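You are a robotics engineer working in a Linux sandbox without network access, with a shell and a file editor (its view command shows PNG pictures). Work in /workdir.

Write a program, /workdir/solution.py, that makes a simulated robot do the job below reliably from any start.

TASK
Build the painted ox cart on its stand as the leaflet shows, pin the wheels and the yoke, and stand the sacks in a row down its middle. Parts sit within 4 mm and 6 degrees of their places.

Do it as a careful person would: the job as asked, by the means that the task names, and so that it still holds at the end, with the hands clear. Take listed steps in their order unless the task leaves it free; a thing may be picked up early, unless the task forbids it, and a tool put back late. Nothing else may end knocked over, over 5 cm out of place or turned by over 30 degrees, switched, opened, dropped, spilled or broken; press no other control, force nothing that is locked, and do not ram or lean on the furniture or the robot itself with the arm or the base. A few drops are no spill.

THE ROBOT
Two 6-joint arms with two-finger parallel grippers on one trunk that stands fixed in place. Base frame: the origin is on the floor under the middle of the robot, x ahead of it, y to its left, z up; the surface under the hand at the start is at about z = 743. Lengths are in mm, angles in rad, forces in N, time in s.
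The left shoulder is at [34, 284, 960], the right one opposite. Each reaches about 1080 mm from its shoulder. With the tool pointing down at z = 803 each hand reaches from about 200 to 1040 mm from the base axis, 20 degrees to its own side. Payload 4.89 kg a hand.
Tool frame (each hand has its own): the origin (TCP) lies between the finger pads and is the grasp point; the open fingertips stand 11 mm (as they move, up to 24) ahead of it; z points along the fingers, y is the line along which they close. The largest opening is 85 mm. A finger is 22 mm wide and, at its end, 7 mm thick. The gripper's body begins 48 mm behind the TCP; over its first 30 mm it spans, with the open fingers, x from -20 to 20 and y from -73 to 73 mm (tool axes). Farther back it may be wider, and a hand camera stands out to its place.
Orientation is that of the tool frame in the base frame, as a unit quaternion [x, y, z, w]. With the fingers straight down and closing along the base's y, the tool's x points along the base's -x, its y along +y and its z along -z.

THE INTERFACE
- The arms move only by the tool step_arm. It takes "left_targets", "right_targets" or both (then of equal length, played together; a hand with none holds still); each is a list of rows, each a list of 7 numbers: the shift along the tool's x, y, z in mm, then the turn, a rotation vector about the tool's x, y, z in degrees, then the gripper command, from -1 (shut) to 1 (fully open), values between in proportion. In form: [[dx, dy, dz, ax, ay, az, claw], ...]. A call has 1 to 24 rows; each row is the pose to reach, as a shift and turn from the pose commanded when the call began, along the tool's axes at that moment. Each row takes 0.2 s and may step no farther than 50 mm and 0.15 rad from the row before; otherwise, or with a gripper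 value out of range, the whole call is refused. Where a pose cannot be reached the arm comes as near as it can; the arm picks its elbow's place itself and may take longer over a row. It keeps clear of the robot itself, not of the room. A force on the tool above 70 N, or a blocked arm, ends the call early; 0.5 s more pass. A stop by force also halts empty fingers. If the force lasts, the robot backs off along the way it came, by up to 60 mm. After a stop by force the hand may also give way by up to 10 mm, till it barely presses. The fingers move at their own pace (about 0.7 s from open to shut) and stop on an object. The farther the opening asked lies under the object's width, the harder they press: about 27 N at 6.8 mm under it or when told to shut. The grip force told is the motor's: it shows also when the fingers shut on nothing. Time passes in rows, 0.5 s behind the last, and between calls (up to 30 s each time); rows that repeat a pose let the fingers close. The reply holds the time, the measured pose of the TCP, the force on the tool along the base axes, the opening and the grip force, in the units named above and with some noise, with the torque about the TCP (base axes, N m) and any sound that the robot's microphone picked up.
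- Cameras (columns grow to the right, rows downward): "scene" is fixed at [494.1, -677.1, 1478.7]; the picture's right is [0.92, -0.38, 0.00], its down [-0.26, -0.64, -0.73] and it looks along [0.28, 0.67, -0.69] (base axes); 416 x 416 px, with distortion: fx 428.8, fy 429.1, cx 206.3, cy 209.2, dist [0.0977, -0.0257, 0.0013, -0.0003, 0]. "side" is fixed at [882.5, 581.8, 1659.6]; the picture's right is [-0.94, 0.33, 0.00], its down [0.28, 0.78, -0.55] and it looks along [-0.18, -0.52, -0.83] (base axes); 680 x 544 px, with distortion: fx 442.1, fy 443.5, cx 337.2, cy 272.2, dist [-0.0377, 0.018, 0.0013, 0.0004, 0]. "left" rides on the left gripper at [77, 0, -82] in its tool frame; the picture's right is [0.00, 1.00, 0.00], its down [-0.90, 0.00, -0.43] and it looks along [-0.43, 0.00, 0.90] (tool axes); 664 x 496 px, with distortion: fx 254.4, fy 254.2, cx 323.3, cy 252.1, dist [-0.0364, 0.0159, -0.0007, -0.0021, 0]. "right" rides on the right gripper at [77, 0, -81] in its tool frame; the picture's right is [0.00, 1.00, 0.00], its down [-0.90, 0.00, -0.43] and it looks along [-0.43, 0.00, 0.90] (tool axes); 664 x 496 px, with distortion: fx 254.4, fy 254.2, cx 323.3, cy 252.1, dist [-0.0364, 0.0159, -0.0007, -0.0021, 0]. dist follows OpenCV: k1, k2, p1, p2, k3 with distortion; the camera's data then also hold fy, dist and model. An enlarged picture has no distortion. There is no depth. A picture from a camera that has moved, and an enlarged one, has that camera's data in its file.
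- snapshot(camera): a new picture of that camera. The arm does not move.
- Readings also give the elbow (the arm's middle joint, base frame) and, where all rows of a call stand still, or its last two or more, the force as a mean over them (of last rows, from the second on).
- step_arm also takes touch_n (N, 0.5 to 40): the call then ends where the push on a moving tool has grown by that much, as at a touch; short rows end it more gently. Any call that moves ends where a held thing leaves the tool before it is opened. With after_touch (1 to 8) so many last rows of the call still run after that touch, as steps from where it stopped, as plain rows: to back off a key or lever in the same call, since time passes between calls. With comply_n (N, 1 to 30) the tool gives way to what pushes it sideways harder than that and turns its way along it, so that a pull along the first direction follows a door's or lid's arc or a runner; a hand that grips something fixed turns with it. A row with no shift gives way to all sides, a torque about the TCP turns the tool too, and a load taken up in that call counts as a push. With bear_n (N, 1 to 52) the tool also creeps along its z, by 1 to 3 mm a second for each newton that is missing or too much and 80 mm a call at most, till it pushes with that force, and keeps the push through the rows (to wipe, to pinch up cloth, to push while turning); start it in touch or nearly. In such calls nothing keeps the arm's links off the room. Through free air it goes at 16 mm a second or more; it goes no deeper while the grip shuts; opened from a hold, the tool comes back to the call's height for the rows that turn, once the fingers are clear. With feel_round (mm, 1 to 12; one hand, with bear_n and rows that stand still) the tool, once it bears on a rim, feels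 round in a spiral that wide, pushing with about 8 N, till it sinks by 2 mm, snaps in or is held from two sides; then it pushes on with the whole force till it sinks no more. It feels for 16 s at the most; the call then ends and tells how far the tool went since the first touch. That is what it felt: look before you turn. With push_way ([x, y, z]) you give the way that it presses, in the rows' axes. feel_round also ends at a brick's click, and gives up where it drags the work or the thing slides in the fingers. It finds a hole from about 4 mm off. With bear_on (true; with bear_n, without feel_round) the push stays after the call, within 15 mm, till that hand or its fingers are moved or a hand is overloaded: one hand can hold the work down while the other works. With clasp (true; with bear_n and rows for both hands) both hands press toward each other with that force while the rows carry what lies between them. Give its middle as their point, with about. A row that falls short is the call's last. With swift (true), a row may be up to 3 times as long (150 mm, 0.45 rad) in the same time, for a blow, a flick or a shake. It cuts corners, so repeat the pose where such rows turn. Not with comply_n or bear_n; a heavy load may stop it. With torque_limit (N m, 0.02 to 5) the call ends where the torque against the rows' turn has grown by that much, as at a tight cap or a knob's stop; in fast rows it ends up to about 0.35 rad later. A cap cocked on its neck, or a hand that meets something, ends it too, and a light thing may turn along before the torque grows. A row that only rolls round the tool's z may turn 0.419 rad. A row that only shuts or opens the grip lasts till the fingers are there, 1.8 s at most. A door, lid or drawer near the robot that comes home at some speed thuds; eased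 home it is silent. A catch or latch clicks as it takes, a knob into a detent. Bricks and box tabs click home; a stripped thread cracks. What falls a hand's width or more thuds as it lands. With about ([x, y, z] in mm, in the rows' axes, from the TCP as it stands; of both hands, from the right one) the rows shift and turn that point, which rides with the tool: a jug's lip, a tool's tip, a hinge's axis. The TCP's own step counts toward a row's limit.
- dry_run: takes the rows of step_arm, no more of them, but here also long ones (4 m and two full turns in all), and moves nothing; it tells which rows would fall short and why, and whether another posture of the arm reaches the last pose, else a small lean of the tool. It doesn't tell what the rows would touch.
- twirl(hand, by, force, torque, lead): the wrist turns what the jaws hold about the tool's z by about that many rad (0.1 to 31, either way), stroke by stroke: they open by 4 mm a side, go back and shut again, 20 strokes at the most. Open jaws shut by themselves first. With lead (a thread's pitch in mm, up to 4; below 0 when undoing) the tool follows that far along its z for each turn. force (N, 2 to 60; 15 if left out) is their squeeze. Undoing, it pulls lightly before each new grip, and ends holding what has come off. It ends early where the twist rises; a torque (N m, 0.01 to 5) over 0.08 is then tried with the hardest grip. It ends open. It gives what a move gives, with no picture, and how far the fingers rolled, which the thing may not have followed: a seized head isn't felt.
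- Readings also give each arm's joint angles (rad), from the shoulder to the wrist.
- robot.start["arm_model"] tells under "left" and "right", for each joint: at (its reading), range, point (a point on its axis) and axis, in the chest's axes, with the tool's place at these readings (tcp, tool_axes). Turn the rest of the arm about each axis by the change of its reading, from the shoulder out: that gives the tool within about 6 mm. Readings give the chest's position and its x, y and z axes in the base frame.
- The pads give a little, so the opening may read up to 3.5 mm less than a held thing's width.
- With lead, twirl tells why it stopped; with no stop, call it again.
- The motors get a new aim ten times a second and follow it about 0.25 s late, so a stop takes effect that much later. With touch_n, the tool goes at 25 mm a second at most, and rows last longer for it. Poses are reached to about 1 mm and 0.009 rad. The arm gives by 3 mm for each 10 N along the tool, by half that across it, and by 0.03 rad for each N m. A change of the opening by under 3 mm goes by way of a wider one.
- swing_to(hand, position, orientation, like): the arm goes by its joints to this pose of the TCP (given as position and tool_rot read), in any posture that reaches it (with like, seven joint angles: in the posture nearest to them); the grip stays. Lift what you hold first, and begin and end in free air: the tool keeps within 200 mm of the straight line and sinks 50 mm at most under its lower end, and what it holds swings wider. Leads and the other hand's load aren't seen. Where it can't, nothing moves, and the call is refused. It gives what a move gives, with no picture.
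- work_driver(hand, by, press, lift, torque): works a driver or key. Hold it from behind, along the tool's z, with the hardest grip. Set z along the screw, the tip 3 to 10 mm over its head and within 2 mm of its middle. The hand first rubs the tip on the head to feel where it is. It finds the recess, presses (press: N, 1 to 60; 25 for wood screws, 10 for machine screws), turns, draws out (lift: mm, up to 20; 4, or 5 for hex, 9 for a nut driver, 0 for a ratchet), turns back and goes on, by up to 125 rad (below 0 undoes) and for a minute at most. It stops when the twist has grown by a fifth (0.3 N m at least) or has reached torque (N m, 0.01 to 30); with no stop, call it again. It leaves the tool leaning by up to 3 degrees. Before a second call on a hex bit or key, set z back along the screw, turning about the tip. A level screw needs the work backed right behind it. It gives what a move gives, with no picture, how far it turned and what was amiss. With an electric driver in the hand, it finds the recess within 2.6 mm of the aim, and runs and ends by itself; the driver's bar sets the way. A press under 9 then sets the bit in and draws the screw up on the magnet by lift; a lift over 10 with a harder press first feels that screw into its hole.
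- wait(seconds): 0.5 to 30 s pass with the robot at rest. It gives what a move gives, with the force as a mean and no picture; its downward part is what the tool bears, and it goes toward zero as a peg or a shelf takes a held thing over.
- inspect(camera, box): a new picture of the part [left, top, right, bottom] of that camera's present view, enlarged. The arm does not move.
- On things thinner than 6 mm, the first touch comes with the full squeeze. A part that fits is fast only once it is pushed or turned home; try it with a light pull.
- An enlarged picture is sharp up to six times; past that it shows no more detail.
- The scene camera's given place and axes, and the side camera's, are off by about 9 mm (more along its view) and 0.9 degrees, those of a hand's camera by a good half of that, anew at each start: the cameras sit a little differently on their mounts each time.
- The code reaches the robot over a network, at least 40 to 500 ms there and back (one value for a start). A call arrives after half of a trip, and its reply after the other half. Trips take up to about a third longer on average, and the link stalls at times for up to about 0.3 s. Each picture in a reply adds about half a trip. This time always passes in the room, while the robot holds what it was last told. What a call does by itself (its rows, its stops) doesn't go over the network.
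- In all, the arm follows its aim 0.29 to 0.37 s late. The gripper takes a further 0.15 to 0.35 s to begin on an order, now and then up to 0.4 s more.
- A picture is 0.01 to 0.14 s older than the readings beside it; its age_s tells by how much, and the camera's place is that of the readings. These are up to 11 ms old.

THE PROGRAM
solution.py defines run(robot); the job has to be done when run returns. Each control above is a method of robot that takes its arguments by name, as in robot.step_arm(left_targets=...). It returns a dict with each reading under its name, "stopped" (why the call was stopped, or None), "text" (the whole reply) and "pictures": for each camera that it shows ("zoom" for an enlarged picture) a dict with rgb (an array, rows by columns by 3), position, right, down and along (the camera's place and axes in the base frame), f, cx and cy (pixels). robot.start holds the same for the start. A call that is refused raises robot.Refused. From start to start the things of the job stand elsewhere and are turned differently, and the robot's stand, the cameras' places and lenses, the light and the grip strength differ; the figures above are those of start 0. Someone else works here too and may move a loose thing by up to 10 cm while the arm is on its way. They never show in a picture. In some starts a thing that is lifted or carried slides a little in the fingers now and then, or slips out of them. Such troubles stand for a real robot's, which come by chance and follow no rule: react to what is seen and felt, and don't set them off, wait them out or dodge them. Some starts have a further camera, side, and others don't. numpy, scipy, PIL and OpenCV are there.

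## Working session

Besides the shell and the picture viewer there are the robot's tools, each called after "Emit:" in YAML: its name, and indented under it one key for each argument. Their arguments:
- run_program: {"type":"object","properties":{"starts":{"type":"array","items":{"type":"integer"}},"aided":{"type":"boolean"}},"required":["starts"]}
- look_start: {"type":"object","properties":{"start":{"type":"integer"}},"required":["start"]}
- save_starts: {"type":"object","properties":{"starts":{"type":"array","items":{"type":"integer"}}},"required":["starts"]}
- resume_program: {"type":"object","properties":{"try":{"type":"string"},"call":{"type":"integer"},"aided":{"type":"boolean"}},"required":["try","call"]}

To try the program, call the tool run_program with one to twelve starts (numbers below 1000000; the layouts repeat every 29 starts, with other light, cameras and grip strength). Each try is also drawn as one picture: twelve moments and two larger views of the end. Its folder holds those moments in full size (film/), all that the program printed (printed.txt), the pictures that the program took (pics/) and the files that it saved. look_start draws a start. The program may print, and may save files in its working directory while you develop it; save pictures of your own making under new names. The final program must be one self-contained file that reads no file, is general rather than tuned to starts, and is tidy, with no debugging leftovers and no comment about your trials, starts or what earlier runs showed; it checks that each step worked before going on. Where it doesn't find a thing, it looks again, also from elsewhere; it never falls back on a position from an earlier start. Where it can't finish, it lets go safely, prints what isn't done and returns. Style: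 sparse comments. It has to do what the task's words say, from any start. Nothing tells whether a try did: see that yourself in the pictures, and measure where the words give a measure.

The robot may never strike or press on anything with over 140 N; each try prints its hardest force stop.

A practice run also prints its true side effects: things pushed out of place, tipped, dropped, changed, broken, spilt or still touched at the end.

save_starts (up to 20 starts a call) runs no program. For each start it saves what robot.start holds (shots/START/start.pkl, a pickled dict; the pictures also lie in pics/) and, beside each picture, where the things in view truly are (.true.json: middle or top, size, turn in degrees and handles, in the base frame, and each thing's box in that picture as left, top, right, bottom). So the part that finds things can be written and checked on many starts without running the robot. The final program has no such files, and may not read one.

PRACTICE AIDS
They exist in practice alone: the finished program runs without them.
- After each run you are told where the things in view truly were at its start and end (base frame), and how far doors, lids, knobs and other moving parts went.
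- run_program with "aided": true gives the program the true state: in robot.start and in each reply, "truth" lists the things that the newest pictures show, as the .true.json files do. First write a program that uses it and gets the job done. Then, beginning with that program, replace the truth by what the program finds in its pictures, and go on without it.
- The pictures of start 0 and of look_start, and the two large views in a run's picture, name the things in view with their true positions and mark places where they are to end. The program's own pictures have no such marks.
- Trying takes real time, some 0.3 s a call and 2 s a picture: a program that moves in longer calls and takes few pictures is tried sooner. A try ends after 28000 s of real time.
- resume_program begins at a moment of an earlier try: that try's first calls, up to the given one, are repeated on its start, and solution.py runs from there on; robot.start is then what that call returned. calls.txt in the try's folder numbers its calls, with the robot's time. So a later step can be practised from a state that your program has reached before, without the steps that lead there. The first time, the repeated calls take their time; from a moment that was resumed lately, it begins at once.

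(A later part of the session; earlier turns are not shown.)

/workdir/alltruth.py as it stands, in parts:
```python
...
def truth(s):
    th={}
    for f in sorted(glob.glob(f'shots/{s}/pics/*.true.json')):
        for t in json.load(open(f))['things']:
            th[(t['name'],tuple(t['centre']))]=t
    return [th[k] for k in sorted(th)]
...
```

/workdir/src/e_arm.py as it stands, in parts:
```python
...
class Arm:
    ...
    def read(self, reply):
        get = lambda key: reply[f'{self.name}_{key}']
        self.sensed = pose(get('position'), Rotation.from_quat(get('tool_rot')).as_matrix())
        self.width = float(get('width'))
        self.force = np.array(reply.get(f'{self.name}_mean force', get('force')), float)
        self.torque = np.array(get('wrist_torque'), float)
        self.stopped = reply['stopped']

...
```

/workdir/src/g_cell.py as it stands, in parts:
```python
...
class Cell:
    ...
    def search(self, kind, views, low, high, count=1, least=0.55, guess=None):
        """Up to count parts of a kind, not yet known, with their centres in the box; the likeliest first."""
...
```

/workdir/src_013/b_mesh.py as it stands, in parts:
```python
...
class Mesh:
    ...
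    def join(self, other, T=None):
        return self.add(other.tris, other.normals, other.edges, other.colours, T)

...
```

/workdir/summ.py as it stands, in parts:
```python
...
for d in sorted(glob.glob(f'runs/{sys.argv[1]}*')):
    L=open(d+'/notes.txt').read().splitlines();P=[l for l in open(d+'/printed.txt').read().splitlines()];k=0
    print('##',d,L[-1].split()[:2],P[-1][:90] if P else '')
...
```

```bash
cd /workdir; du -sh runs/014*; ls runs/014_start2 | head -30; grep -E "DROP|fallen|truth|close|FAILED|onward|==|drag|mishap|in hand|looked" runs/014_start2/notes.txt | grep -v gauge | cut -c1-170 | sed -n 1,140p
```

```text
562M	runs/014_start2
891M	runs/014_start20
1.1G	runs/014_start21
421M	runs/014_start3
calls.txt
film
film.png
notes.txt
pics
printed.txt
replies00.pkl
replies01.pkl
replies02.pkl
replies03.pkl
replies04.pkl
replies05.pkl
replies06.pkl
replies07.pkl
replies08.pkl
replies09.pkl
replies10.pkl
replies11.pkl
search_0065.pkl
search_0068.pkl
search_0112.pkl
search_0117.pkl
search_0119.pkl
search_0167.pkl
search_0171.pkl
search_0174.pkl
search_0344.pkl
search_0348.pkl
search_0350.pkl
search_0370.pkl
26 85s close pin 2 [[[534 11.13 748] [0.47 -0.88 0.01] [1.4 1.6]]]
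26 85s looked for pin [[534 11.13 748] [0.47 -0.88 0.01] [-0.09 -0.01 -1.4]]
31 100s close pin 2 [[[585 93 749] [0.65 -0.76 -0] [0.76 0.49]]]
31 100s looked for pin [[585 93 749] [0.65 -0.76 -0] [0.38 -0.58 0.31]]
37 116s close pin 2 [[[558 -221 749] [0.63 0.78 -0] [0.39 0.53]]]
37 116s looked for pin [[558 -221 749] [0.63 0.78 -0] [0.19 0.05 0.34]]
37 116s == stake right 1.44 True [705 -335 810] -> [895 -43 898] z [0.5 -0.02 -0.87] 6 18
47 141s DROP stake 8 18 [846 -190 933]
47 141s mishap
65 192s   truth [798 -280 815] 89 31 off [0.03 0.64 -0.24] tilt 31
65 192s close stake 2 [[[798 -284 822] [-0.01 -0.52 0.86] [19.68 160]]]
68 201s   truth [798 -280 815] 89 31 off [1.13 2.17 -0.47] tilt 32
68 201s close stake 3 [[[799 -282 822] [-0.02 -0.53 0.85] [18.35 159]]]
68 201s fallen stake [846 -190 933] [[799 -282 822] [-0.02 -0.53 0.85] [0.03 0.85 0.53]]
68 201s == stake right 1.46 True [713 -185 810] -> [895 -43 898] z [0.5 -0.02 -0.87] 6 18
93 250s == stake right 4.14 True [799 -282 822] -> [893 54 898] z [-0.01 -0.23 -0.97] 6 33
102 273s DROP stake 8 27 [879 -123 983]
102 273s mishap
112 298s   truth [943 -113 753] 172 90 off [0.41 1.31 -0.13] tilt 90
117 312s   truth [943 -113 753] 172 90 off [0.48 0.73 0.46] tilt 90
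117 312s close stake 2 [[[945 -104 753] [0.14 0.99 -0] [0.82 90]]]
119 319s   truth [943 -113 753] 172 90 off [0.59 0.72 0.57] tilt 90
119 319s close stake 3 [[[945 -104 754] [0.15 0.99 0] [0.93 90]]]
119 319s fallen stake [879 -123 983] [[945 -104 754] [0.15 0.99 0] [-0.99 0.15 -0]]
119 319s == stake left 1.45 True [693 319 810] -> [893 54 898] z [-0.08 0.25 -0.97] 6 8
145 374s == stake left 0.67 True [740 177 810] -> [755 -46 898] z [-0 -0 -1] 6 0
155 398s DROP stake 2 16 [760 121 923]
155 398s mishap
167 430s   truth [668 175 753] -159 90 off [1.11 0 -0.01] tilt 90
171 441s   truth [668 175 753] -159 90 off [0.87 1.11 0.1] tilt 90
171 441s close stake 2 [[[666 184 753] [-0.35 0.93 0] [1.14 180]]]
174 453s   truth [668 175 753] -159 90 off [1.06 0.49 0.17] tilt 90
174 453s close stake 3 [[[666 184 753] [-0.35 0.94 0] [0.52 90]]]
174 453s fallen stake [760 121 923] [[666 184 753] [-0.35 0.94 0] [-0.94 -0.35 0]]
197 521s == stake left 5.01 True [666 184 753] -> [755 -47 898] z [0.25 -0.66 -0.71] 6 35
226 572s == stake right 20.4 False [945 -104 754] -> [753 50 898] z [0.07 0.42 -0.91] 6 102
235 598s onward right 1 11.79 None [625 -501 886]
240 615s in hand 1 0.89 [-1.11 1.54 0.74 -0.2 -0.23 0.08]
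247 631s onward left 1 0.64 [753 50 898] None
261 656s == gate left 3.3 True [767 264 789] -> [895 5.66 891] z [-0.22 0.67 -0.71] 6 5
286 701s == gate right 0.81 True [761 -261 789] -> [754 2.71 891] z [-0 0 -1] 6 0
311 750s == side right 1.06 True [861 -221 786] -> [824 -44 888] z [0.26 -0.01 -0.97] 6 1
313 755s mishap
323 775s == side right 1.35 True [860 -222 788] -> [824 -44 888] z [0.26 0.05 -0.96] 6 1
336 812s DROP side 10 11 [821 -42 990]
336 812s mishap
344 829s   truth [972 -69 790] 175 153 off [-24.2 10.61 -31] tilt 113
348 838s close side 2 []
350 842s close side 3 []
370 891s   truth [972 -69 790] 175 153 off [-12.13 11.81 -2.66] tilt 155
375 908s close side 2 []
378 919s close side 3 []
384 938s close side 2 []
386 943s close side 3 []
406 992s   truth [972 -69 790] 175 153 off [-8.93 4.83 -1.64] tilt 154
410 1007s   truth [972 -69 790] 175 153 off [0.46 1.15 -0.07] tilt 153
410 1007s close side 2 [[[970 -68 795] [0.46 0.05 -0.89] [9.64 8.64]]]
413 1015s   truth [972 -69 790] 175 153 off [0.1 2.22 0.8] tilt 152
413 1015s close side 3 [[[970 -67 795] [0.46 0.09 -0.88] [9.22 7.01]]]
413 1015s fallen side [821 -42 990] [[970 -67 795] [0.46 0.09 -0.88] [-0.89 0.08 -0.46]]
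423 1040s == side left 1.23 True [875 252 786] -> [825 -44 888] z [0.25 0.08 -0.97] 6 1
437 1074s in hand 20 0.7 [0.31 0.78 -0.97 0.1 0.18 0.57]
440 1078s in hand 20 0.68 [0.96 0.89 -0.53 0.55 -0.22 0.51]
454 1115s drag [-0 -50 0] [-0 -50 -16.3] [-0.5 -0.4 1.1]
462 1130s   truth [972 -69 790] 175 153 off [-1.35 0.72 -20.64] tilt 18.45
462 1130s close side 2 [[[971 -67 764] [-0.05 -0.31 0.95] [59 155]]]
465 1138s   truth [972 -73 790] 173 145 off [0.92 1.61 -0.4] tilt 144
465 1138s close side 3 [[[971 -73 794] [0.46 0.37 -0.81] [44 16.82]]]
465 1138s looked for side [[971 -73 794] [0.46 0.37 -0.81] [0.83 44 -1.59]]
465 1138s == side right 21.88 False [971 -73 794] -> [823 52 888] z [0.46 0.37 -0.81] 6 18
473 1153s onward right 1 16.01 None [618 -523 995]
475 1161s DROP side 26 62 [809 -448 1311]
475 1161s mishap
485 1186s   truth [846 -399 746] 175 90 off [0.22 0.77 0.26] tilt 90
490 1198s   truth [846 -399 746] 175 90 off [0 0.5 0.72] tilt 90
490 1198s close side 2 [[[846 -393 747] [-0.09 -1 -0] [0.57 0.2]]]
490 1198s fallen side [809 -447 1311] [[846 -393 747] [-0.09 -1 -0] [-1 0.09 0]]
494 1216s drag [-74 -43 0] [-73 -42 -0] [0.5 0.1 3.3]
502 1232s   truth [776 -440 746] 175 90 off [-0.56 0.67 0.45] tilt 90
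502 1232s close side 2 [[[776 -434 746] [-0.09 -1 0] [3.49 0.1]]]
502 1232s looked for side [[776 -434 746] [-0.09 -1 0] [3.05 1.67 -0.28]]
502 1232s == side right 21.96 False [776 -434 746] -> [823 52 888] z [-0 -0 -1] 6 32
510 1254s onward right 1 15.33 None [635 -521 872]
515 1274s in hand 20 0.69 [-0.1 -1.32 2.47 -0.25 -0.17 -0.03]
523 1296s onward left 1 1.01 [823 52 888] None
528 1309s in hand 20 0.63 [-0.75 1.16 -0.92 0.02 -0.08 0.22]
531 1313s in hand 20 0.62 [-0.43 1.13 -1 0.78 -0.16 0.33]
539 1321s in hand 20 0.65 [-0.43 0.88 -1.05 0.63 -0.1 0.36]
561 1352s == wheel right 1.54 True [858 -316 816] -> [826 -63 828] z [0.04 0.82 -0.57] 6 2
570 1374s DROP wheel 1 14 [858 -314 962]
570 1374s mishap
579 1394s   truth [861 -255 787] -95 0 off [1 1.33 -0.57] tilt 0.26
583 1402s   truth [861 -255 787] -95 0 off [0.18 1.85 0.14] tilt 0.32
583 1402s close wheel 2 [[[861 -253 780] [0 -0 1] [1.22 0.29]]]
583 1402s fallen wheel [859 -313 962] [[861 -253 780] [0 -0 1] [-0.96 -0.29 0]]
583 1402s == wheel right 1.62 True [861 -253 780] -> [826 -63 828] z [0.57 0.02 -0.82] 6 2
611 1461s == wheel left 1.58 True [846 344 816] -> [822 72 828] z [0.26 -0.78 -0.57] 6 2
620 1484s DROP wheel 3 15 [847 305 945]
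620 1484s mishap
630 1509s   truth [867 288 787] -69 0 off [296 97 201] tilt 90
635 1524s close wheel 2 []
638 1535s close wheel 3 []
642 1543s   truth [867 288 787] -69 0 off [-0.54 -1.98 1.6] tilt 162
642 1543s close wheel 2 [[[868 288 795] [-0.18 -0.24 -0.95] [35 162]]]
644 1548s   truth [867 288 787] -69 0 off [1.49 1.85 -0.2] tilt 0.18
644 1548s close wheel 3 [[[868 290 780] [0 -0 1] [33 0.25]]]
644 1548s fallen wheel [847 306 945] [[868 290 780] [0 -0 1] [1 0.08 -0]]
644 1548s == wheel left 1.64 True [868 290 780] -> [822 72 828] z [0.57 0.05 -0.82] 6 2
672 1608s == pin right 8.11 True [534 11.13 748] -> [827 -92 843] z [-0.33 0.62 -0.71] 6 6
698 1660s == pin left 19.39 False [558 -221 749] -> [821 101 843] z [0.21 0.27 -0.94] 6 23
707 1701s onward left 1 14.22 [777 480 749] None
719 1738s   truth [792 479 749] -90 90 off [0.98 1.49 0.29] tilt 90
719 1738s close pin 2 [[[780 481 749] [-1 0 -0] [2.68 0.25]]]
719 1738s looked for pin [[780 481 749] [-1 0 -0] [2.62 0.51 0.24]]
719 1738s == pin left 6.41 True [780 481 749] -> [821 101 843] z [0.71 -0 -0.7] 6 5
746 1788s == yoke right 2.46 True [606 305 757] -> [643 -1.31 850] z [0.08 0.25 -0.97] 6 4
756 1813s DROP yoke 13 18 [644 -1.27 930]
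756 1813s mishap
765 1832s   truth [590 71 757] -94 122 off [3.49 0.65 -1.24] tilt 180
772 1858s   truth [590 71 757] -94 122 off [0.09 1.9 0.18] tilt 122
772 1858s close yoke 2 [[[591 73 757] [0.85 -0.06 -0.53] [3.31 58]]]
777 1875s   truth [590 71 757] -94 122 off [0.11 1.7 0.65] tilt 122
777 1875s close yoke 3 [[[591 73 757] [0.85 -0.06 -0.53] [3.53 58]]]
777 1875s fallen yoke [644 -1.09 930] [[591 73 757] [0.85 -0.06 -0.53] [-0.07 -1 -0]]
787 1906s == yoke left 26.36 False [591 73 757] -> [644 -1.05 850] z [-0.51 -0.39 -0.77] 3.5 40
796 1933s onward left 1 15.41 None [599 472 893]
803 1956s in hand 20 0.7 [-1.67 -0.78 -0.21 -0.69 -0.81 -1.12]
811 1977s onward right 1 3.05 [644 -1.05 850] None
817 1993s mishap
818 1994s onward right 2 8.46 [650 -500 757] None
829 2022s   truth [648 -499 756] 0 0 off [0.33 1.06 1.62] tilt 0.45
829 2022s close yoke 2 [[[648 -498 759] [0 -0.01 1] [3.44 0.61]]]
829 2022s looked for yoke [[648 -498 759] [0 -0.01 1] [-2.03 2.05 1.87]]
829 2022s == yoke right 2.32 True [648 -498 759] -> [644 -1.51 850] z [-0.26 0.01 -0.97] 6 3
844 2049s in hand 20 0.73 [-1.13 -0.17 0.83 0.29 0.21 0.46]
853 2061s == pin left 21.29 False [585 93 749] -> [644 -1.55 861] z [0.22 -0.26 -0.94] 6 24
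855 2093s mishap
862 2115s   truth [566 98 749] 33 90 off [0.35 0.89 0.84] tilt 90
862 2115s close pin 2 [[[574 88 750] [0.56 -0.83 -0.01] [12.69 6.35]]]
866 2129s   truth [566 98 749] 33 90 off [0.42 1.03 0.71] tilt 90
```

```bash
cd /workdir
cat > ev.py <<'E'
"""ev.py RUN a b : events, short"""
import sys,re
d=sys.argv[1];a,b=int(sys.argv[2]),int(sys.argv[3]);P=open(d+'/printed.txt').read().splitlines();k=0;last=None
pat=sys.argv[4] if len(sys.argv)>4 else 'DROP|fallen|FAILED|onward|==|drag|looked|STOP|touch|examine'
for l in open(d+'/notes.txt').read().splitlines():
    w=l.split();n=int(w[0])
    if w[2]=='mishap':
        l=f'{n} ! '+(P[k][14:100] if k<len(P) else '');k+=1
        if 'purpose' in l: continue
    elif not re.search(pat,l): continue
    else: l=w[0]+' '+' '.join(w[2:])
    if a<=n<=b:
        l=re.sub(r'(\d\.\d)\d',r'\1',l).replace('[[','[').replace(']]',']')
        key=re.sub(r'[-\d. ]','',l)
        print(l[:135])
E
./py ev.py runs/014_start2 855 9999 | head -60
```

```text
855 ! the pin is not where it was.
866 looked for pin [574 88 750] [0.5 -0.8 -0.0] [-11.7 -4.3 0.2]
866 == pin right 21.6 False [574 88 750] -> [644 -1.5 861] z [0.1 -0.2 -0.9] 6 24
874 onward right 1 15.6 [603 300 749] None
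876 DROP pin 11 14 [602 300 789]
892 fallen pin [602 300 789] [606 228 749] [0.9 -0.3 0] [-0 0 1]
892 == pin left 8.7 True [606 228 749] -> [644 -1.5 861] z [-0.6 0.2 -0.7] 6 6
918 == sack left 1.8 True [597 -172 772] -> [867 5.3 892] z [0.1 -0.2 -0.9] 6 1
928 DROP sack 19 21 [868 4.6 996]
947 fallen sack [868 4.5 996] [868 10.7 892] [0 -0 1] [1 -0.0 -0]
970 examine sack 0.4 [0.5 0.6 -0.1 0.6 -0.1 0.2]
974 looked for sack [867 10.5 892] [-0 0 1] [-0.1 0.1 -0.4]
974 == sack left 3.6 True [867 10.5 892] -> [867 5.1 892] z [0.2 0.0 -0.9] 3.5 1
979 ! the sack is not where it was.
990 examine sack 0.4 [-0.4 0.3 0.1 -0.0 0.6 -0.1]
996 looked for sack [867 11.0 891] [0.0 -0.0 1] [-0 0.8 -1.1]
996 == sack right 3.9 True [867 11.0 891] -> [866 4.8 892] z [0.4 0.0 -0.8] 3.5 3
1000 ! the sack is not where it was.
1017 examine sack 0.4 [-0.5 0.2 1.6 0.0 0.0 0.0]
1024 looked for sack [867 11 892] [0 -0 1] [0.1 0.7 1.7]
1024 == sack right 4.0 True [867 11 892] -> [866 3.9 892] z [0.4 0.1 -0.8] 3.5 3
1048 == sack right 1.4 True [577 -346 772] -> [824 3.8 892] z [0.2 -0.0 -0.9] 6 1
1057 DROP sack 19 24 [824 -34 985]
1072 fallen sack [824 -34 985] [782 -146 763] [-1 0.0 -0] [-0 0 1]
1082 == sack right 1.4 True [612 -234 772] -> [824 4.3 892] z [0.2 0.0 -0.9] 6 1
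1112 drag [-21.6 12.5 0] [-21.1 12.1 -0.3] [1.5 -0.8 4.2]
1123 looked for sack [763 -142 763] [-1 0.0 -0] [2.1 -8.1 0.0]
1128 drag [-21.6 12.5 0] [-20.1 12.5 0.5] [1.9 0 4.6]
1139 looked for sack [744 -137 763] [-1 0.0 -0] [2.7 -7.9 -0.2]
1144 drag [-21.6 12.5 0] [-20.1 10.2 -1.5] [4.3 -6.3 7.8]
1151 looked for sack [725 -123 763] [-1 -0.0 0] [2.4 1.5 0.1]
1156 drag [21.6 -12.5 0] [21.7 -11.7 -2.1] [0.4 -0.3 -0.7]
1167 looked for sack [732 -126 763] [-1 -0.0 -0] [-14.8 9.4 0.2]
1172 drag [-25 0 0] [-24.4 0.5 -0.7] [0 -0.6 0.7]
1183 looked for sack [732 -126 763] [-1 -0.0 -0.0] [25.4 -0.0 -0.6]
1188 drag [-25 0 0] [-24.4 -0.3 -2.1] [1.5 -0.8 1.6]
1198 looked for sack [719 -124 763] [-1 -0.0 -0] [12.0 2.8 -0.0]
1203 drag [21.6 -12.5 0] [22 -13.1 0.4] [0.2 -1.5 -0.3]
1214 looked for sack [723 -132 763] [-1 -0.0 -0.0] [-18.2 3.6 0.4]
1219 drag [-25 0 0] [-25 0 -0.7] [0.5 0.3 -0.4]
1230 looked for sack [722 -132 763] [-1 -0.0 -0] [24.9 0.1 -0.3]
1235 drag [-25 0 0] [-24 0.2 -0.2] [2.6 -0.3 3.1]
1243 looked for sack [702 -132 763] [-1 -0.0 -0] [4.3 0.3 0.0]
1247 drag [25 0 0] [24.7 0.2 0.4] [-2.9 0.4 5.8]
1257 looked for sack [719 -132 762] [-1 -0.0 -0] [-8.0 0.2 -0.2]
1262 drag [-25 0 0] [-23.4 0 0.1] [1.7 0.1 4.6]
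1270 looked for sack [698 -132 763] [-1 -0.0 -0] [3.9 -0.0 0.2]
1276 drag [25 0 0] [24.9 0.5 0.1] [-0.8 -0.1 4]
1286 looked for sack [712 -131 763] [-1 -0.0 0] [-10.9 0.7 -0.1]
1291 drag [25 0 0] [25.1 -0.5 -2.6] [-2.8 -1.6 5.7]
1301 looked for sack [726 -124 762] [-1 -0.0 0] [-10.7 6.5 -0.1]
1305 drag [21.6 -12.5 0] [21.4 -12.2 0.7] [-2.9 0.1 6.7]
1314 looked for sack [739 -131 763] [-1 -0.0 -0] [-8.2 5.6 0.2]
1321 drag [-25 0 0] [-23.3 -0.1 -0.1] [1.9 0.7 3.4]
1328 looked for sack [720 -129 763] [-1 -0.0 0] [5.2 1.8 -0.0]
1333 drag [-25 0 0] [-23.6 -0.3 2] [2.9 -0.7 7.4]
1343 looked for sack [706 -130 763] [-1 -0.0 -0] [10.8 -0.5 0.2]
1350 drag [25 0 0] [25.1 -0.3 1.7] [0.1 0 -0.4]
1361 looked for sack [706 -130 763] [-1 -0.0 -0] [-24.8 -0.1 -0.1]
1366 drag [25 0 0] [24.6 0.5 -0.4] [-1.4 1.5 2]
```

View /workdir/runs/014_start2/film.png

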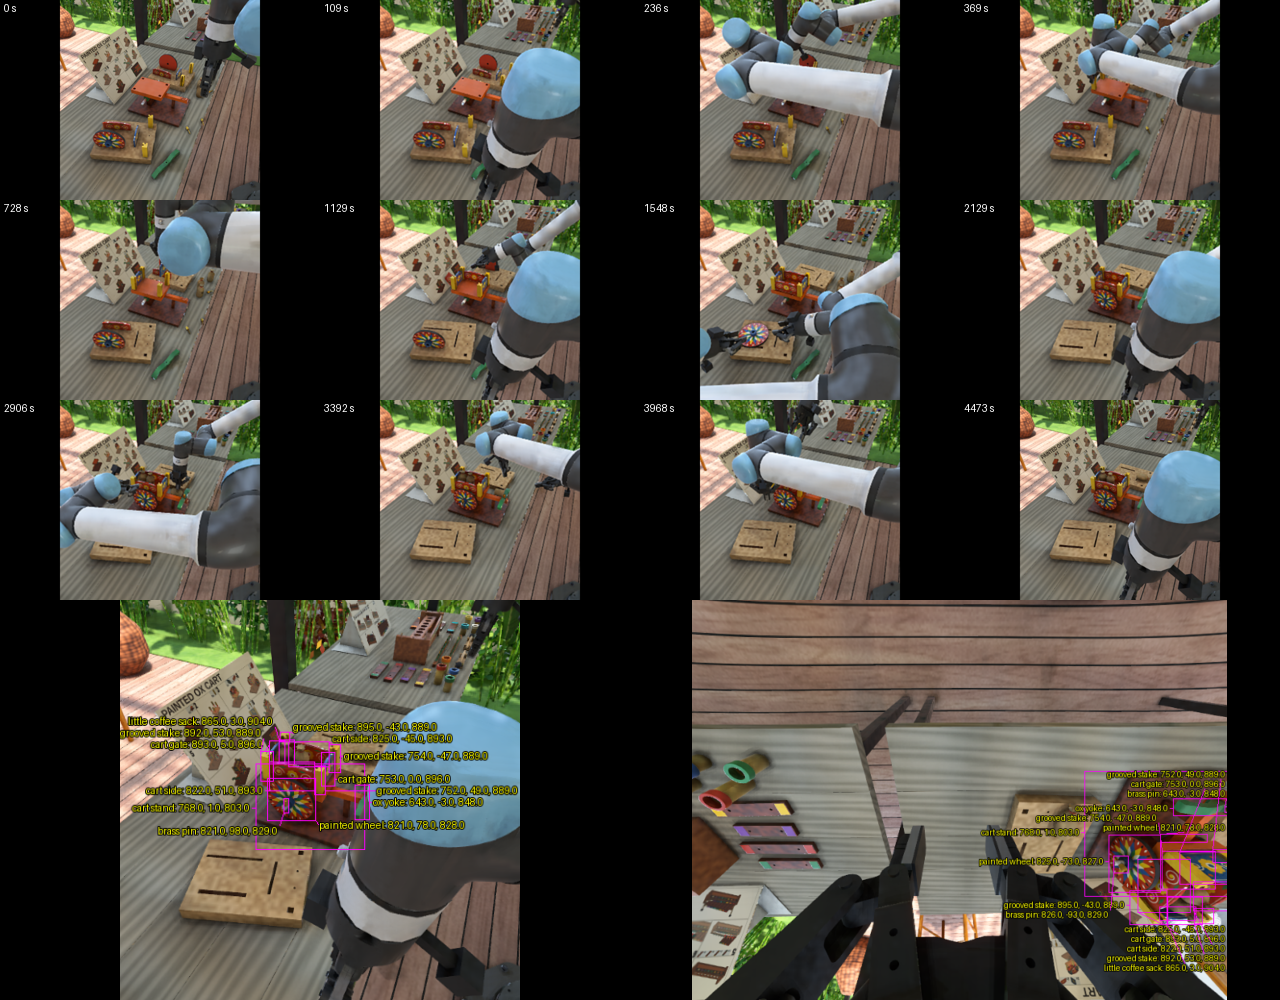

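```bash
cd /workdir && ./py ev.py runs/014_start3 40 9999 | grep -v "== stake .* True\|looked for gate" | awk '!(/no way is found/ && s++>1)' | head -90
```

```text
117 DROP stake 5 14 [756 -149 910]
135 fallen stake [756 -149 910] [803 -173 753] [0.9 -0.1 0] [0 0.0 -1]
149 drag [-50 0 0] [-50 0.3 -0.2] [1.4 0.2 3.1]
159 looked for stake [771 -172 753] [0.9 -0.1 -0] [18.2 0.7 0.0]
165 drag [-25 0 0] [-23.8 0.4 0] [1.7 0.2 4.4]
174 looked for stake [752 -171 753] [0.9 -0.1 -0] [5.7 0.9 0.0]
180 drag [-25 0 0] [-24.9 -0 0.2] [0.8 0.3 4.1]
187 looked for stake [733 -170 753] [0.9 -0.1 -0] [5.7 0.5 -0.2]
212 == gate right 4.0 True [731 222 789] -> [910 -50 891] z [0.0 0.7 -0.7] 6 6
223 DROP gate 14 19 [896 -10.5 982]
241 fallen gate [896 -10.4 983] [904 -41 762] [0.6 0.7 0] [0.7 -0.6 -0]
251 == gate right 33 False [763 -303 789] -> [910 -50 891] z [-0.0 -0.2 -0.9] 6 1
259 onward right 1 32 None [548 405 884]
274 onward left 1 16.8 None [548 413 893]
286 onward right 1 4.5 [910 -50 891] None
292 ! the gate cannot be put there as it is held.
293 onward right 2 32 None [548 410 899]
308 onward left 1 16.8 None [548 412 894]
320 onward right 1 4.6 [910 -49 891] None
339 ! no way is found to bring a gate to its place.
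343 ! no way is found to bring a gate to its place.
403 FAILED SEAT gate
403 == side left 1.1 True [828 177 786] -> [841 0.8 888] z [0.2 -0 -0.9] 6 1
405 ! the side is not where it was.
418 examine side 0.7 [0.9 -0.1 -0.3 -3.6 0.0 -0.1]
418 == side left 1.4 True [829 178 785] -> [841 0.8 888] z [0.2 -0.0 -0.9] 6 1
454 == side right 0.9 True [865 -267 786] -> [839 -95 888] z [-0 -0 -1] 6 0
464 DROP side 4 11 [861 -156 934]
481 fallen side [861 -156 934] [868 -173 755] [0.0 0.9 0.3] [1 -0.0 0]
495 drag [-85 0 0] [-84 -0.1 -0.9] [1.5 -0.1 3.9]
508 looked for side [788 -173 754] [0.0 0.9 0.3] [4.8 -0.7 -1]
512 drag [-25 0 0] [-24.2 0.1 -0.2] [1.5 -0.5 3.8]
519 looked for side [766 -173 754] [0.0 0.9 0.3] [3.1 0.2 -0.0]
523 drag [-25 0 0] [-24.5 -0.3 -0.2] [4 -0.1 5.5]
530 looked for side [742 -173 753] [0.0 0.9 0.3] [0.5 -0.1 -0.5]
535 drag [25 0 0] [24.5 -0.3 0.2] [-2.3 -0.3 5.9]
543 looked for side [762 -174 753] [0.0 0.9 0.3] [-4.6 -0.7 0.2]
548 drag [-25 0 0] [-23.6 0.5 0.1] [1.4 -1.4 4.1]
556 looked for side [739 -174 753] [0.0 0.9 0.3] [1.6 0.2 -0.4]
560 drag [25 0 0] [25 -0.5 0.3] [-1.8 0.1 3.9]
568 looked for side [759 -175 753] [0.0 0.9 0.3] [-4.3 -0.8 0.1]
574 drag [-25 0 0] [-23.9 -0.3 -0.5] [1.4 -0.7 4.7]
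581 looked for side [734 -175 753] [0.0 0.9 0.3] [0.1 -0.8 -0.0]
586 drag [-21.6 12.5 0] [-19.8 10.9 2.7] [3 -4 6]
596 looked for side [713 -162 756] [0.0 0.9 0.4] [-0.2 1.1 2.4]
602 drag [-25 0 0] [-24.5 -0.3 -0.7] [1.7 -1.3 5.4]
657 looked for side [658 -175 748] [0.0 0.9 0.1] [-29.2 -13.3 -7.6]
663 drag [25 0 0] [24.9 -0.2 0.2] [-1.6 -0.5 5.6]
674 looked for side [681 -175 753] [0.0 0.9 0.3] [-2.1 0.0 5.3]
678 drag [21.6 12.5 0] [21.7 10.7 2.6] [-4.2 -4.5 8.2]
686 looked for side [703 -163 755] [0.0 0.9 0.4] [0.0 -0.5 1.4]
692 drag [-25 0 0] [-23.5 -0.3 -0.5] [1.2 -1.2 2.7]
699 looked for side [678 -164 755] [0.0 0.9 0.4] [0.4 -0.9 0.6]
705 drag [50 0 0] [50 -0.5 0.5] [-2.4 -2.3 4.3]
714 looked for side [727 -165 755] [0.0 0.9 0.4] [-1.6 -0.5 -0.3]
718 drag [-25 0 0] [-24.4 -0.6 -0.2] [2 -0.9 3.9]
725 looked for side [702 -165 754] [0.0 0.9 0.4] [0.4 -0.6 -0.5]
729 drag [-21.6 12.5 0] [-19.9 11 3.6] [2.3 -4.7 8.5]
740 looked for side [680 -159 756] [0.0 0.8 0.4] [-0.0 -5.7 1.6]
747 drag [-21.6 12.5 0] [-19.6 10.3 3.3] [3.9 -6 5.6]
758 looked for side [660 -137 762] [-0.0 -1 -0.0] [1.0 9.3 6.1]
758 == side left 19.3 False [660 -137 762] -> [838 -95 888] z [-0 0.0 -1] 6 32
766 onward left 1 13.1 None [572 441 879]
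774 ! the side is not seen in the hand.
775 onward left 2 13.1 None [572 441 879]
782 ! the side is not seen in the hand.
783 onward left 3 13.1 None [572 441 879]
797 onward right 1 0.9 [838 -95 888] None
802 ! the side is not seen in the hand.
803 onward right 2 0.9 [838 -95 888] None
812 ! the side is not seen in the hand.
813 onward right 3 27.2 None [548 409 854]
827 onward left 1 12.3 None [548 409 854]
839 onward right 1 0.9 [838 -94 888] None
844 ! the side is not seen in the hand.
845 onward right 2 0.9 [838 -95 888] None
849 ! the side is not seen in the hand.
850 onward right 3 27.2 None [548 409 854]
864 onward left 1 12.3 None [548 409 854]
876 onward right 1 0.9 [838 -95 888] None
881 ! the side is not seen in the hand.
881 FAILED SEAT side
882 onward right 2 inf None None
884 DROP side 8 23 [740 -322 968]
900 fallen side [740 -321 968] [790 -325 778] [-0.1 0.9 0.0] [-0.9 -0.1 0.0]
900 == wheel left 1.5 True [831 272 816] -> [842 20.6 828] z [-0.0 -0.8 -0.5] 6 2
925 == wheel right 1.5 True [858 -362 816] -> [837 -115 828] z [0.0 0.8 -0.5] 6 2
935 DROP wheel 3 14 [860 -324 940]
987 fallen wheel [861 -324 939] [859 -298 780] [-0.0 -0.0 1] [0.9 0.1 0.0]
987 == wheel right 1.8 True [859 -298 780] -> [837 -115 828] z [0.5 0.2 -0.8] 6 2
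```

```bash
cd /workdir && ./py ev.py runs/014_start3 988 9999 | head -34; echo ======; ./py ev.py runs/014_start20 40 9999 | grep -v "== stake .* True" | awk '!(/no way is found/ && s++>1) && !(/no wheel is/ && t++>0)' | head -84
```

```text
991 ! the wheel is not where it was.
1013 looked for wheel [855 -308 802] [-0.1 -0.2 -0.9] [-4.6 -10.0 21.8]
1013 == wheel left 23.4 False [855 -308 802] -> [837 -115 828] z [0.5 -0.4 -0.7] 6 17
1016 ! the wheel is not where it was.
1022 looked for wheel [865 -301 799] [-0.2 -0.1 -0.9] [9.7 6.8 -2.7]
1022 == wheel left 23.6 False [865 -301 799] -> [837 -115 828] z [0.6 -0.4 -0.6] 6 13
1026 STOP stopped in row 12 (left hand): the arm was blocked (forearm on something outside); the commanded pose is now the measured one
1028 ! left arm: stopped in row 12 (left hand): the arm was blocked (forearm on something out
1048 == wheel left 22.8 False [864 -301 799] -> [842 -117 828] z [0.5 -0.4 -0.7] 6 15
1052 ! the wheel is not where it was.
1061 looked for wheel [865 -301 799] [-0.3 -0.1 -0.9] [0.6 0.7 0.2]
1061 == wheel left 22.9 False [865 -301 799] -> [842 -117 828] z [0.5 -0.4 -0.7] 6 15
1063 ! the wheel is not where it was.
1067 looked for wheel [865 -300 798] [-0.3 -0.0 -0.9] [0.1 0.4 -1.3]
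1067 == wheel left 23.6 False [865 -300 798] -> [842 -117 828] z [0.5 -0.4 -0.7] 6 15
1070 ! the wheel is not where it was.
1077 looked for wheel [865 -300 786] [0.1 0.0 1] [-0.6 -0.0 -12.5]
1077 == wheel right 1.5 True [865 -300 786] -> [842 -117 828] z [0.4 0.0 -0.8] 6 2
1105 == pin left 19.7 False [923 193 749] -> [847 47 843] z [0.3 -0.0 -0.9] 6 39
1114 onward left 1 12.7 [548 313 749] None
1126 looked for pin [548 314 750] [0 1 -0.0] [-0.5 1.3 0.6]
1126 == pin left 6.2 True [548 314 750] -> [847 47 843] z [-0 -0.7 -0.7] 6 6
1157 == pin left 19.3 False [834 103 749] -> [842 -145 843] z [0 -0.0 -1] 6 39
1165 onward left 1 12.8 [535 300 749] None
1167 DROP pin 11 34 [729 214 868]
1180 fallen pin [729 214 868] [731 156 781] [0.3 0.9 -0] [0 0 1]
1180 == pin right 4.9 True [709 -320 784] -> [842 -145 843] z [-0 -0 -1] 6 0
1205 == yoke right 2.4 True [590 127 757] -> [664 -45 850] z [-0.0 -0.2 -0.9] 6 3
1217 DROP yoke 4 14 [635 43 882]
1235 fallen yoke [635 43 882] [607 95 752] [-0.9 -0.3 -0] [-0.3 0.9 0]
1245 == yoke right 20.6 False [607 95 752] -> [665 -44 850] z [0 0 -1] 6 23
1254 onward right 1 13.9 None [539 430 891]
1268 onward left 1 2.9 [665 -44 850] None
1285 == pin left 8.7 True [731 156 781] -> [665 -44 861] z [-0.2 -0.6 -0.7] 6 6
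======
68 DROP stake 4 18 [769 -285 919]
83 fallen stake [769 -285 919] [785 -336 785] [-0.3 0.9 0] [0 0 1]
112 DROP stake 4 17 [719 205 918]
125 fallen stake [719 204 919] [730 256 828] [-0 -0 1] [-0.0 -1 -0]
157 drag [43 -74 0] [43 -73 -15.7] [-0.6 0.4 -0.5]
166 looked for stake [801 -361 785] [-0.3 0.9 -0] [-26.6 48 0.3]
166 == stake right 20.7 False [801 -361 785] -> [649 -41 898] z [-0.1 0.3 -0.9] 6 105
174 onward right 1 11.4 None [594 295 886]
179 DROP stake 43 49 [598 327 970]
197 fallen stake [598 327 970] [591 323 753] [-0.3 0.9 -0.0] [0 0.0 1]
197 == stake left 18.0 False [591 323 753] -> [649 -41 898] z [0.2 -0.6 -0.7] 6 28
207 onward left 1 13.2 [586 320 753] None
221 looked for stake [582 319 754] [-1 -0 0] [-3.2 -1.2 0.5]
245 == gate left 1.2 True [789 266 789] -> [791 2.9 891] z [0 -0 -1] 6 0
272 == gate right 0.7 True [756 -293 789] -> [651 7.3 891] z [-0 -0 -1] 6 0
274 ! the gate is not where it was.
286 examine gate 0.8 [0.7 -0.0 -0.0 -3.4 0.7 -0.1]
286 == gate right 1 True [754 -293 789] -> [651 7.3 891] z [0.0 0 -1] 6 0
297 DROP gate 8 28 [741 -159 918]
311 fallen gate [741 -159 918] [769 -141 754] [0.3 0.9 0.1] [-0.9 0.3 0.0]
311 == gate right 20.5 False [769 -141 754] -> [651 7.3 891] z [0.0 0.1 -0.9] 6 29
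319 onward right 1 13.5 None [619 296 877]
332 onward left 1 1.4 [651 7.3 891] None
350 == side left 0.5 True [884 217 786] -> [723 53 888] z [-0 0 -1] 6 0
375 == side right 0.5 True [841 -227 786] -> [720 -43 888] z [0 -0 -1] 6 0
400 == wheel left 1.5 True [891 311 816] -> [723 73 828] z [-0.0 -0.8 -0.5] 6 2
410 DROP wheel 14 23 [825 193 913]
424 fallen wheel [825 193 912] [848 155 792] [-0.0 -0.1 -0.9] [-0.3 -0.9 0.1]
424 == wheel left 33 False [848 155 792] -> [723 73 828] z [0.7 -0.1 -0.6] 6 16
430 ! the wheel is not where it was.
520 looked for wheel None
520 == wheel right 5.4 True [865 -318 816] -> [723 73 828] z [-0.1 0.6 -0.7] 6 5
529 ! no clear way for the right arm.
530 onward right 2 7.2 [594 320 748] None
542 looked for wheel [595 318 748] [-0 0.0 1] [0.5 -1.6 0.2]
542 == wheel left 1.6 True [595 318 748] -> [723 73 828] z [0.5 0.1 -0.8] 6 2
650 ! no wheel is found.
1186 == wheel left 4.8 True [848 157 780] -> [719 -62 828] z [0.7 -0.2 -0.6] 6 5
1190 ! the wheel is not where it was.
1259 looked for wheel None
1281 == wheel left 4.7 True [848 159 779] -> [719 -62 828] z [0.0 -0.6 -0.7] 6 5
1291 ! no clear way for the left arm.
1292 onward left 2 7.6 [719 -62 828] None
1292 ! no clear way for the left arm.
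1293 onward left 3 8.1 [594 440 748] None
1294 DROP wheel 9 31 [775 296 883]
1309 fallen wheel [775 296 883] [806 252 780] [-0 -0 1] [1 -0.0 0]
1309 == wheel left 4.6 True [806 252 780] -> [719 -62 828] z [0.7 -0.0 -0.6] 6 5
1337 == pin right 4.5 True [711 -326 785] -> [724 100 843] z [0.0 0.0 -1] 6 0
1349 DROP pin 12 28 [750 -36 990]
1438 fallen pin [750 -36 990] None
1450 == pin left 20.0 False [914 148 749] -> [725 101 843] z [0 -0.0 -1] 6 39
1461 onward left 1 12.6 [594 393 749] None
1472 looked for pin [594 392 749] [-0.0 1 0] [-0.3 -1.0 -0.1]
1472 == pin left 6.7 True [594 392 749] -> [725 101 843] z [0.0 -0.7 -0.7] 6 6
1499 == pin right 19.3 False [655 179 749] -> [718 -92 843] z [0.0 -0.0 -1] 6 40
1510 onward right 1 12.6 [603 -451 749] None
1522 looked for pin [605 -453 750] [0.7 0.7 -0.0] [1.0 -1.8 0.7]
1522 == pin right 6.2 True [605 -453 750] -> [718 -92 843] z [-0.5 -0.5 -0.7] 6 6
1547 == yoke left 4.6 True [815 458 757] -> [900 -1.1 850] z [0.4 0.1 -0.8] 6 6
1557 DROP yoke 23 25 [900 -1.6 887]
1573 fallen yoke [901 -1.2 888] [1004 55 757] [-0.8 0.0 -0.5] [0.0 1 0]
1584 == yoke left 28.2 False [1004 55 757] -> [900 -0.7 850] z [0.5 -0.4 -0.7] 3.5 41
1593 onward left 1 17.3 None [597 473 892]
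1608 onward right 1 4.3 [900 -0.7 850] None
1725 ! no pin is found.
1744 drag [-0 -85 0] [-0.1 -83 -20.4] [0 5 4.4]
1773 looked for pin [784 -68 765] [-0.0 1 0] [-0.0 86 0.3]
1777 drag [-0 -85 0] [0.4 -84 -21.1] [-0.6 3 4]
1801 looked for pin [785 -69 765] [-0.0 1 0] [0.3 84 0.0]
1805 drag [-0 -85 0] [0.3 -84 -21.4] [0.3 2.7 5.1]
1827 looked for pin [785 -70 765] [-0.0 1 0] [-0.0 84 -0.3]
1827 == pin right 28.1 False [785 -70 765] -> [900 -0.6 861] z [-0.3 0.4 -0.8] 6 108
1837 onward right 1 15.1 [781 -480 749] None
1852 looked for pin [777 -486 750] [-0.7 -0.6 -0] [-3.8 -5.6 0.5]
1852 == pin right 8.4 True [777 -486 750] -> [900 -0.6 861] z [0.5 0.4 -0.7] 6 5
1864 ! the stand is not where it was.
1875 onward right 2 11.6 [891 -5.9 861] None
1894 == sack left 1.6 True [578 -31 772] -> [754 2.8 892] z [0.2 -0.1 -0.9] 6 1
1919 == sack left 0.8 True [585 -154 772] -> [711 6.4 892] z [-0 0 -1] 6 0
1928 DROP sack 12 17 [712 7.1 1036]
1946 fallen sack [711 6.9 1036] [678 19.3 895] [-0.0 0.2 0.9] [0.2 -0.9 0.2]
1956 == sack left 0.8 True [587 -248 772] -> [711 6.7 892] z [-0 0 -1] 6 0
1981 == sack left 5.2 True [678 19.3 895] -> [669 9.1 892] z [-0.1 -0.0 -0.9] 2 2
```

```bash
cd /workdir && ./py ev.py runs/014_start20 1982 9999 | head -6; echo ======; ./py ev.py runs/014_start21 40 9999 | grep -v "== stake .* True" | awk '!(/no way is found/ && s++>1) && !(/does not go in/ && t++>1) && !(/drag/ && u++>9) && !(/looked for/ && v++>14) && !(/onward/ && w++>12)' | head -80
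```

```text
1983 ! the sack is not where it was.
2033 looked for sack [669 17.4 894] [-0.1 0.7 0.6] [-8.8 -1.8 -1.1]
2033 ! no way is found to bring a sack to its place.
2037 looked for sack [669 17.3 894] [-0.1 0.7 0.6] [0.0 -0.1 0.1]
2037 ! no way is found to bring a sack to its place.
2041 looked for sack [669 17.1 894] [-0.1 0.7 0.6] [-0.0 -0.1 -0.0]
======
48 DROP stake 13 20 [878 109 928]
61 fallen stake [878 109 928] [938 186 754] [0.9 0.3 -0] [-0.3 0.9 -0]
95 DROP stake 12 15 [898 -55 949]
111 fallen stake [898 -55 949] [864 -118 766] [-0.1 -0.9 -0.3] [0.9 -0.1 -0.0]
120 == stake left 29.3 False [758 193 810] -> [900 -56 898] z [0.2 0.0 -0.9] 6 6
128 onward left 1 28.4 None [665 -482 894]
142 onward right 1 11.6 [836 -489 753] None
152 looked for stake [836 -488 754] [0.0 -1 -0] [0.1 0.1 0.6]
186 == stake right 21.4 False [864 -118 766] -> [765 49 898] z [0.0 0.3 -0.9] 6 80
194 onward right 1 13.9 None [663 -490 881]
196 DROP stake 14 35 [750 -399 1008]
210 fallen stake [750 -399 1008] [852 -430 754] [-0.0 -1 -0] [-0.0 0 -1]
210 == stake right 16.8 False [852 -430 754] -> [765 49 898] z [0.0 0.7 -0.7] 6 32
213 ! the stake is turned another way.
220 looked for stake [853 -430 753] [-0.0 -1 -0] [1.0 0.6 -0.6]
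249 drag [25 -43 0] [25.3 -43 -1.7] [0.2 -0.2 1.1]
259 looked for stake [961 149 754] [0.9 0.3 -0] [-2.3 6.8 -0.1]
259 == stake left 21.4 False [961 149 754] -> [759 -46 898] z [0.3 0.1 -0.9] 6 92
267 onward left 1 13.3 None [658 -427 887]
283 onward right 1 0.6 [759 -46 898] None
304 == gate right 3.3 True [767 -250 789] -> [902 -7.8 891] z [-0.0 -0.7 -0.7] 6 5
312 DROP gate 3 42 [775 -236 922]
325 fallen gate [775 -236 922] [768 -254 796] [0.0 0.1 0.9] [-0.0 -0.9 0.1]
325 == gate right 3.6 True [768 -254 796] -> [902 -7.8 891] z [0 0.5 -0.8] 6 6
357 == gate left 0.8 True [796 277 789] -> [762 2.4 891] z [-0 -0 -1] 6 0
379 == side left 1.0 True [902 251 786] -> [837 44 888] z [0.2 0.0 -0.9] 6 1
388 DROP side 12 12 [836 45 992]
476 fallen side [836 46 992] None
486 == side right 1.4 True [865 -208 786] -> [836 44 888] z [0.2 -0.0 -0.9] 6 1
573 ! no side is found.
636 ! no side is found.
700 ! no side is found.
763 ! no side is found.
812 ! no side is found.
868 ! no side is found.
940 ! no side is found.
1008 ! no side is found.
1078 ! no side is found.
1135 ! no side is found.
1191 ! no side is found.
1255 ! no side is found.
1330 ! no side is found.
1330 FAILED SEAT side
1330 == wheel left 1.5 True [884 345 816] -> [837 65 828] z [0.1 -0.8 -0.5] 6 2
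1338 DROP wheel 7 15 [870 220 906]
1362 fallen wheel [870 220 907] [885 210 780] [-0 -0 1] [0.9 0.1 0]
1362 == wheel left 1.7 True [885 210 780] -> [837 65 828] z [0.3 -0.4 -0.8] 6 2
1370 STOP stopped in row 2 (left hand): the held thing left the tool; the commanded pose is now the measured one
1370 ! left arm: stopped in row 2 (left hand): the held thing left the tool; the commanded po
1416 fallen wheel [886 210 815] [886 210 780] [0 -0 1] [0.9 0.3 -0]
1416 == wheel left 1.7 True [886 210 780] -> [837 65 828] z [0.3 -0.4 -0.8] 6 2
1449 == wheel right 1.5 True [866 -301 816] -> [828 -70 828] z [0.0 0.8 -0.5] 6 2
1458 DROP wheel 2 14 [868 -285 950]
1474 fallen wheel [868 -285 950] [871 -253 780] [0.0 0 1] [1 -0.0 -0.0]
1474 == wheel right 1.6 True [871 -253 780] -> [828 -70 828] z [0.5 -0.0 -0.8] 6 2
1508 == pin left 4.0 True [899 193 783] -> [840 93 843] z [0.0 -0.0 -1] 6 1
1511 ! the pin is not where it was.
1520 looked for pin [923 137 749] [-0.3 0.9 -0] [23.3 -56 -34]
1520 == pin left 6.5 True [923 137 749] -> [840 93 843] z [0.2 -0.6 -0.7] 6 6
1531 DROP pin 8 33 [909 124 835]
1545 fallen pin [909 124 835] [930 160 750] [-0.3 -0.9 -0] [-0 -0 1]
1545 == pin left 6.5 True [618 312 749] -> [840 93 843] z [-0.1 0.6 -0.7] 6 6
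1571 == pin left 22.2 False [930 160 750] -> [827 -98 843] z [0.2 0.2 -0.9] 6 60
1581 onward left 1 13.5 [596 347 749] None
1582 STOP stopped in row 8 (left hand): the held thing left the tool; the commanded pose is now the measured one
1582 DROP pin 9 25 [868 222 832]
1597 fallen pin [868 220 833] [908 191 749] [-0.9 -0.3 0] [0 0 1]
1597 ! no way is found to bring a pin to its place.
1603 looked for pin [908 191 749] [-0.9 -0.3 -0] [-0.0 -0.2 -0.0]
1603 ! no way is found to bring a pin to its place.
1607 looked for pin [908 192 750] [-0.9 -0.3 0.0] [-0.1 1.1 1.2]
1613 looked for pin [909 191 749] [-0.9 -0.3 0] [1.3 -1.2 -1.2]
1617 looked for pin [908 192 751] [-0.9 -0.3 0] [-1.5 0.7 2.2]
1622 looked for pin [908 192 749] [-0.9 -0.3 0] [0.2 -0.0 -2.3]
1627 looked for pin [909 192 749] [-0.9 -0.3 0] [0.5 0.4 0.1]
1631 looked for pin [908 192 751] [-0.9 -0.3 0] [-0.5 -0.1 1.8]
1636 looked for pin [908 192 749] [-0.9 -0.3 0] [0.4 -0.4 -2.1]
1642 looked for pin [908 192 751] [-0.9 -0.3 0] [-0.6 0.2 2.3]
1646 looked for pin [909 193 749] [-0.9 -0.3 0] [0.8 0.7 -1.9]
1652 looked for pin [908 191 749] [-0.9 -0.3 0] [-0.3 -1.3 -0.1]
```

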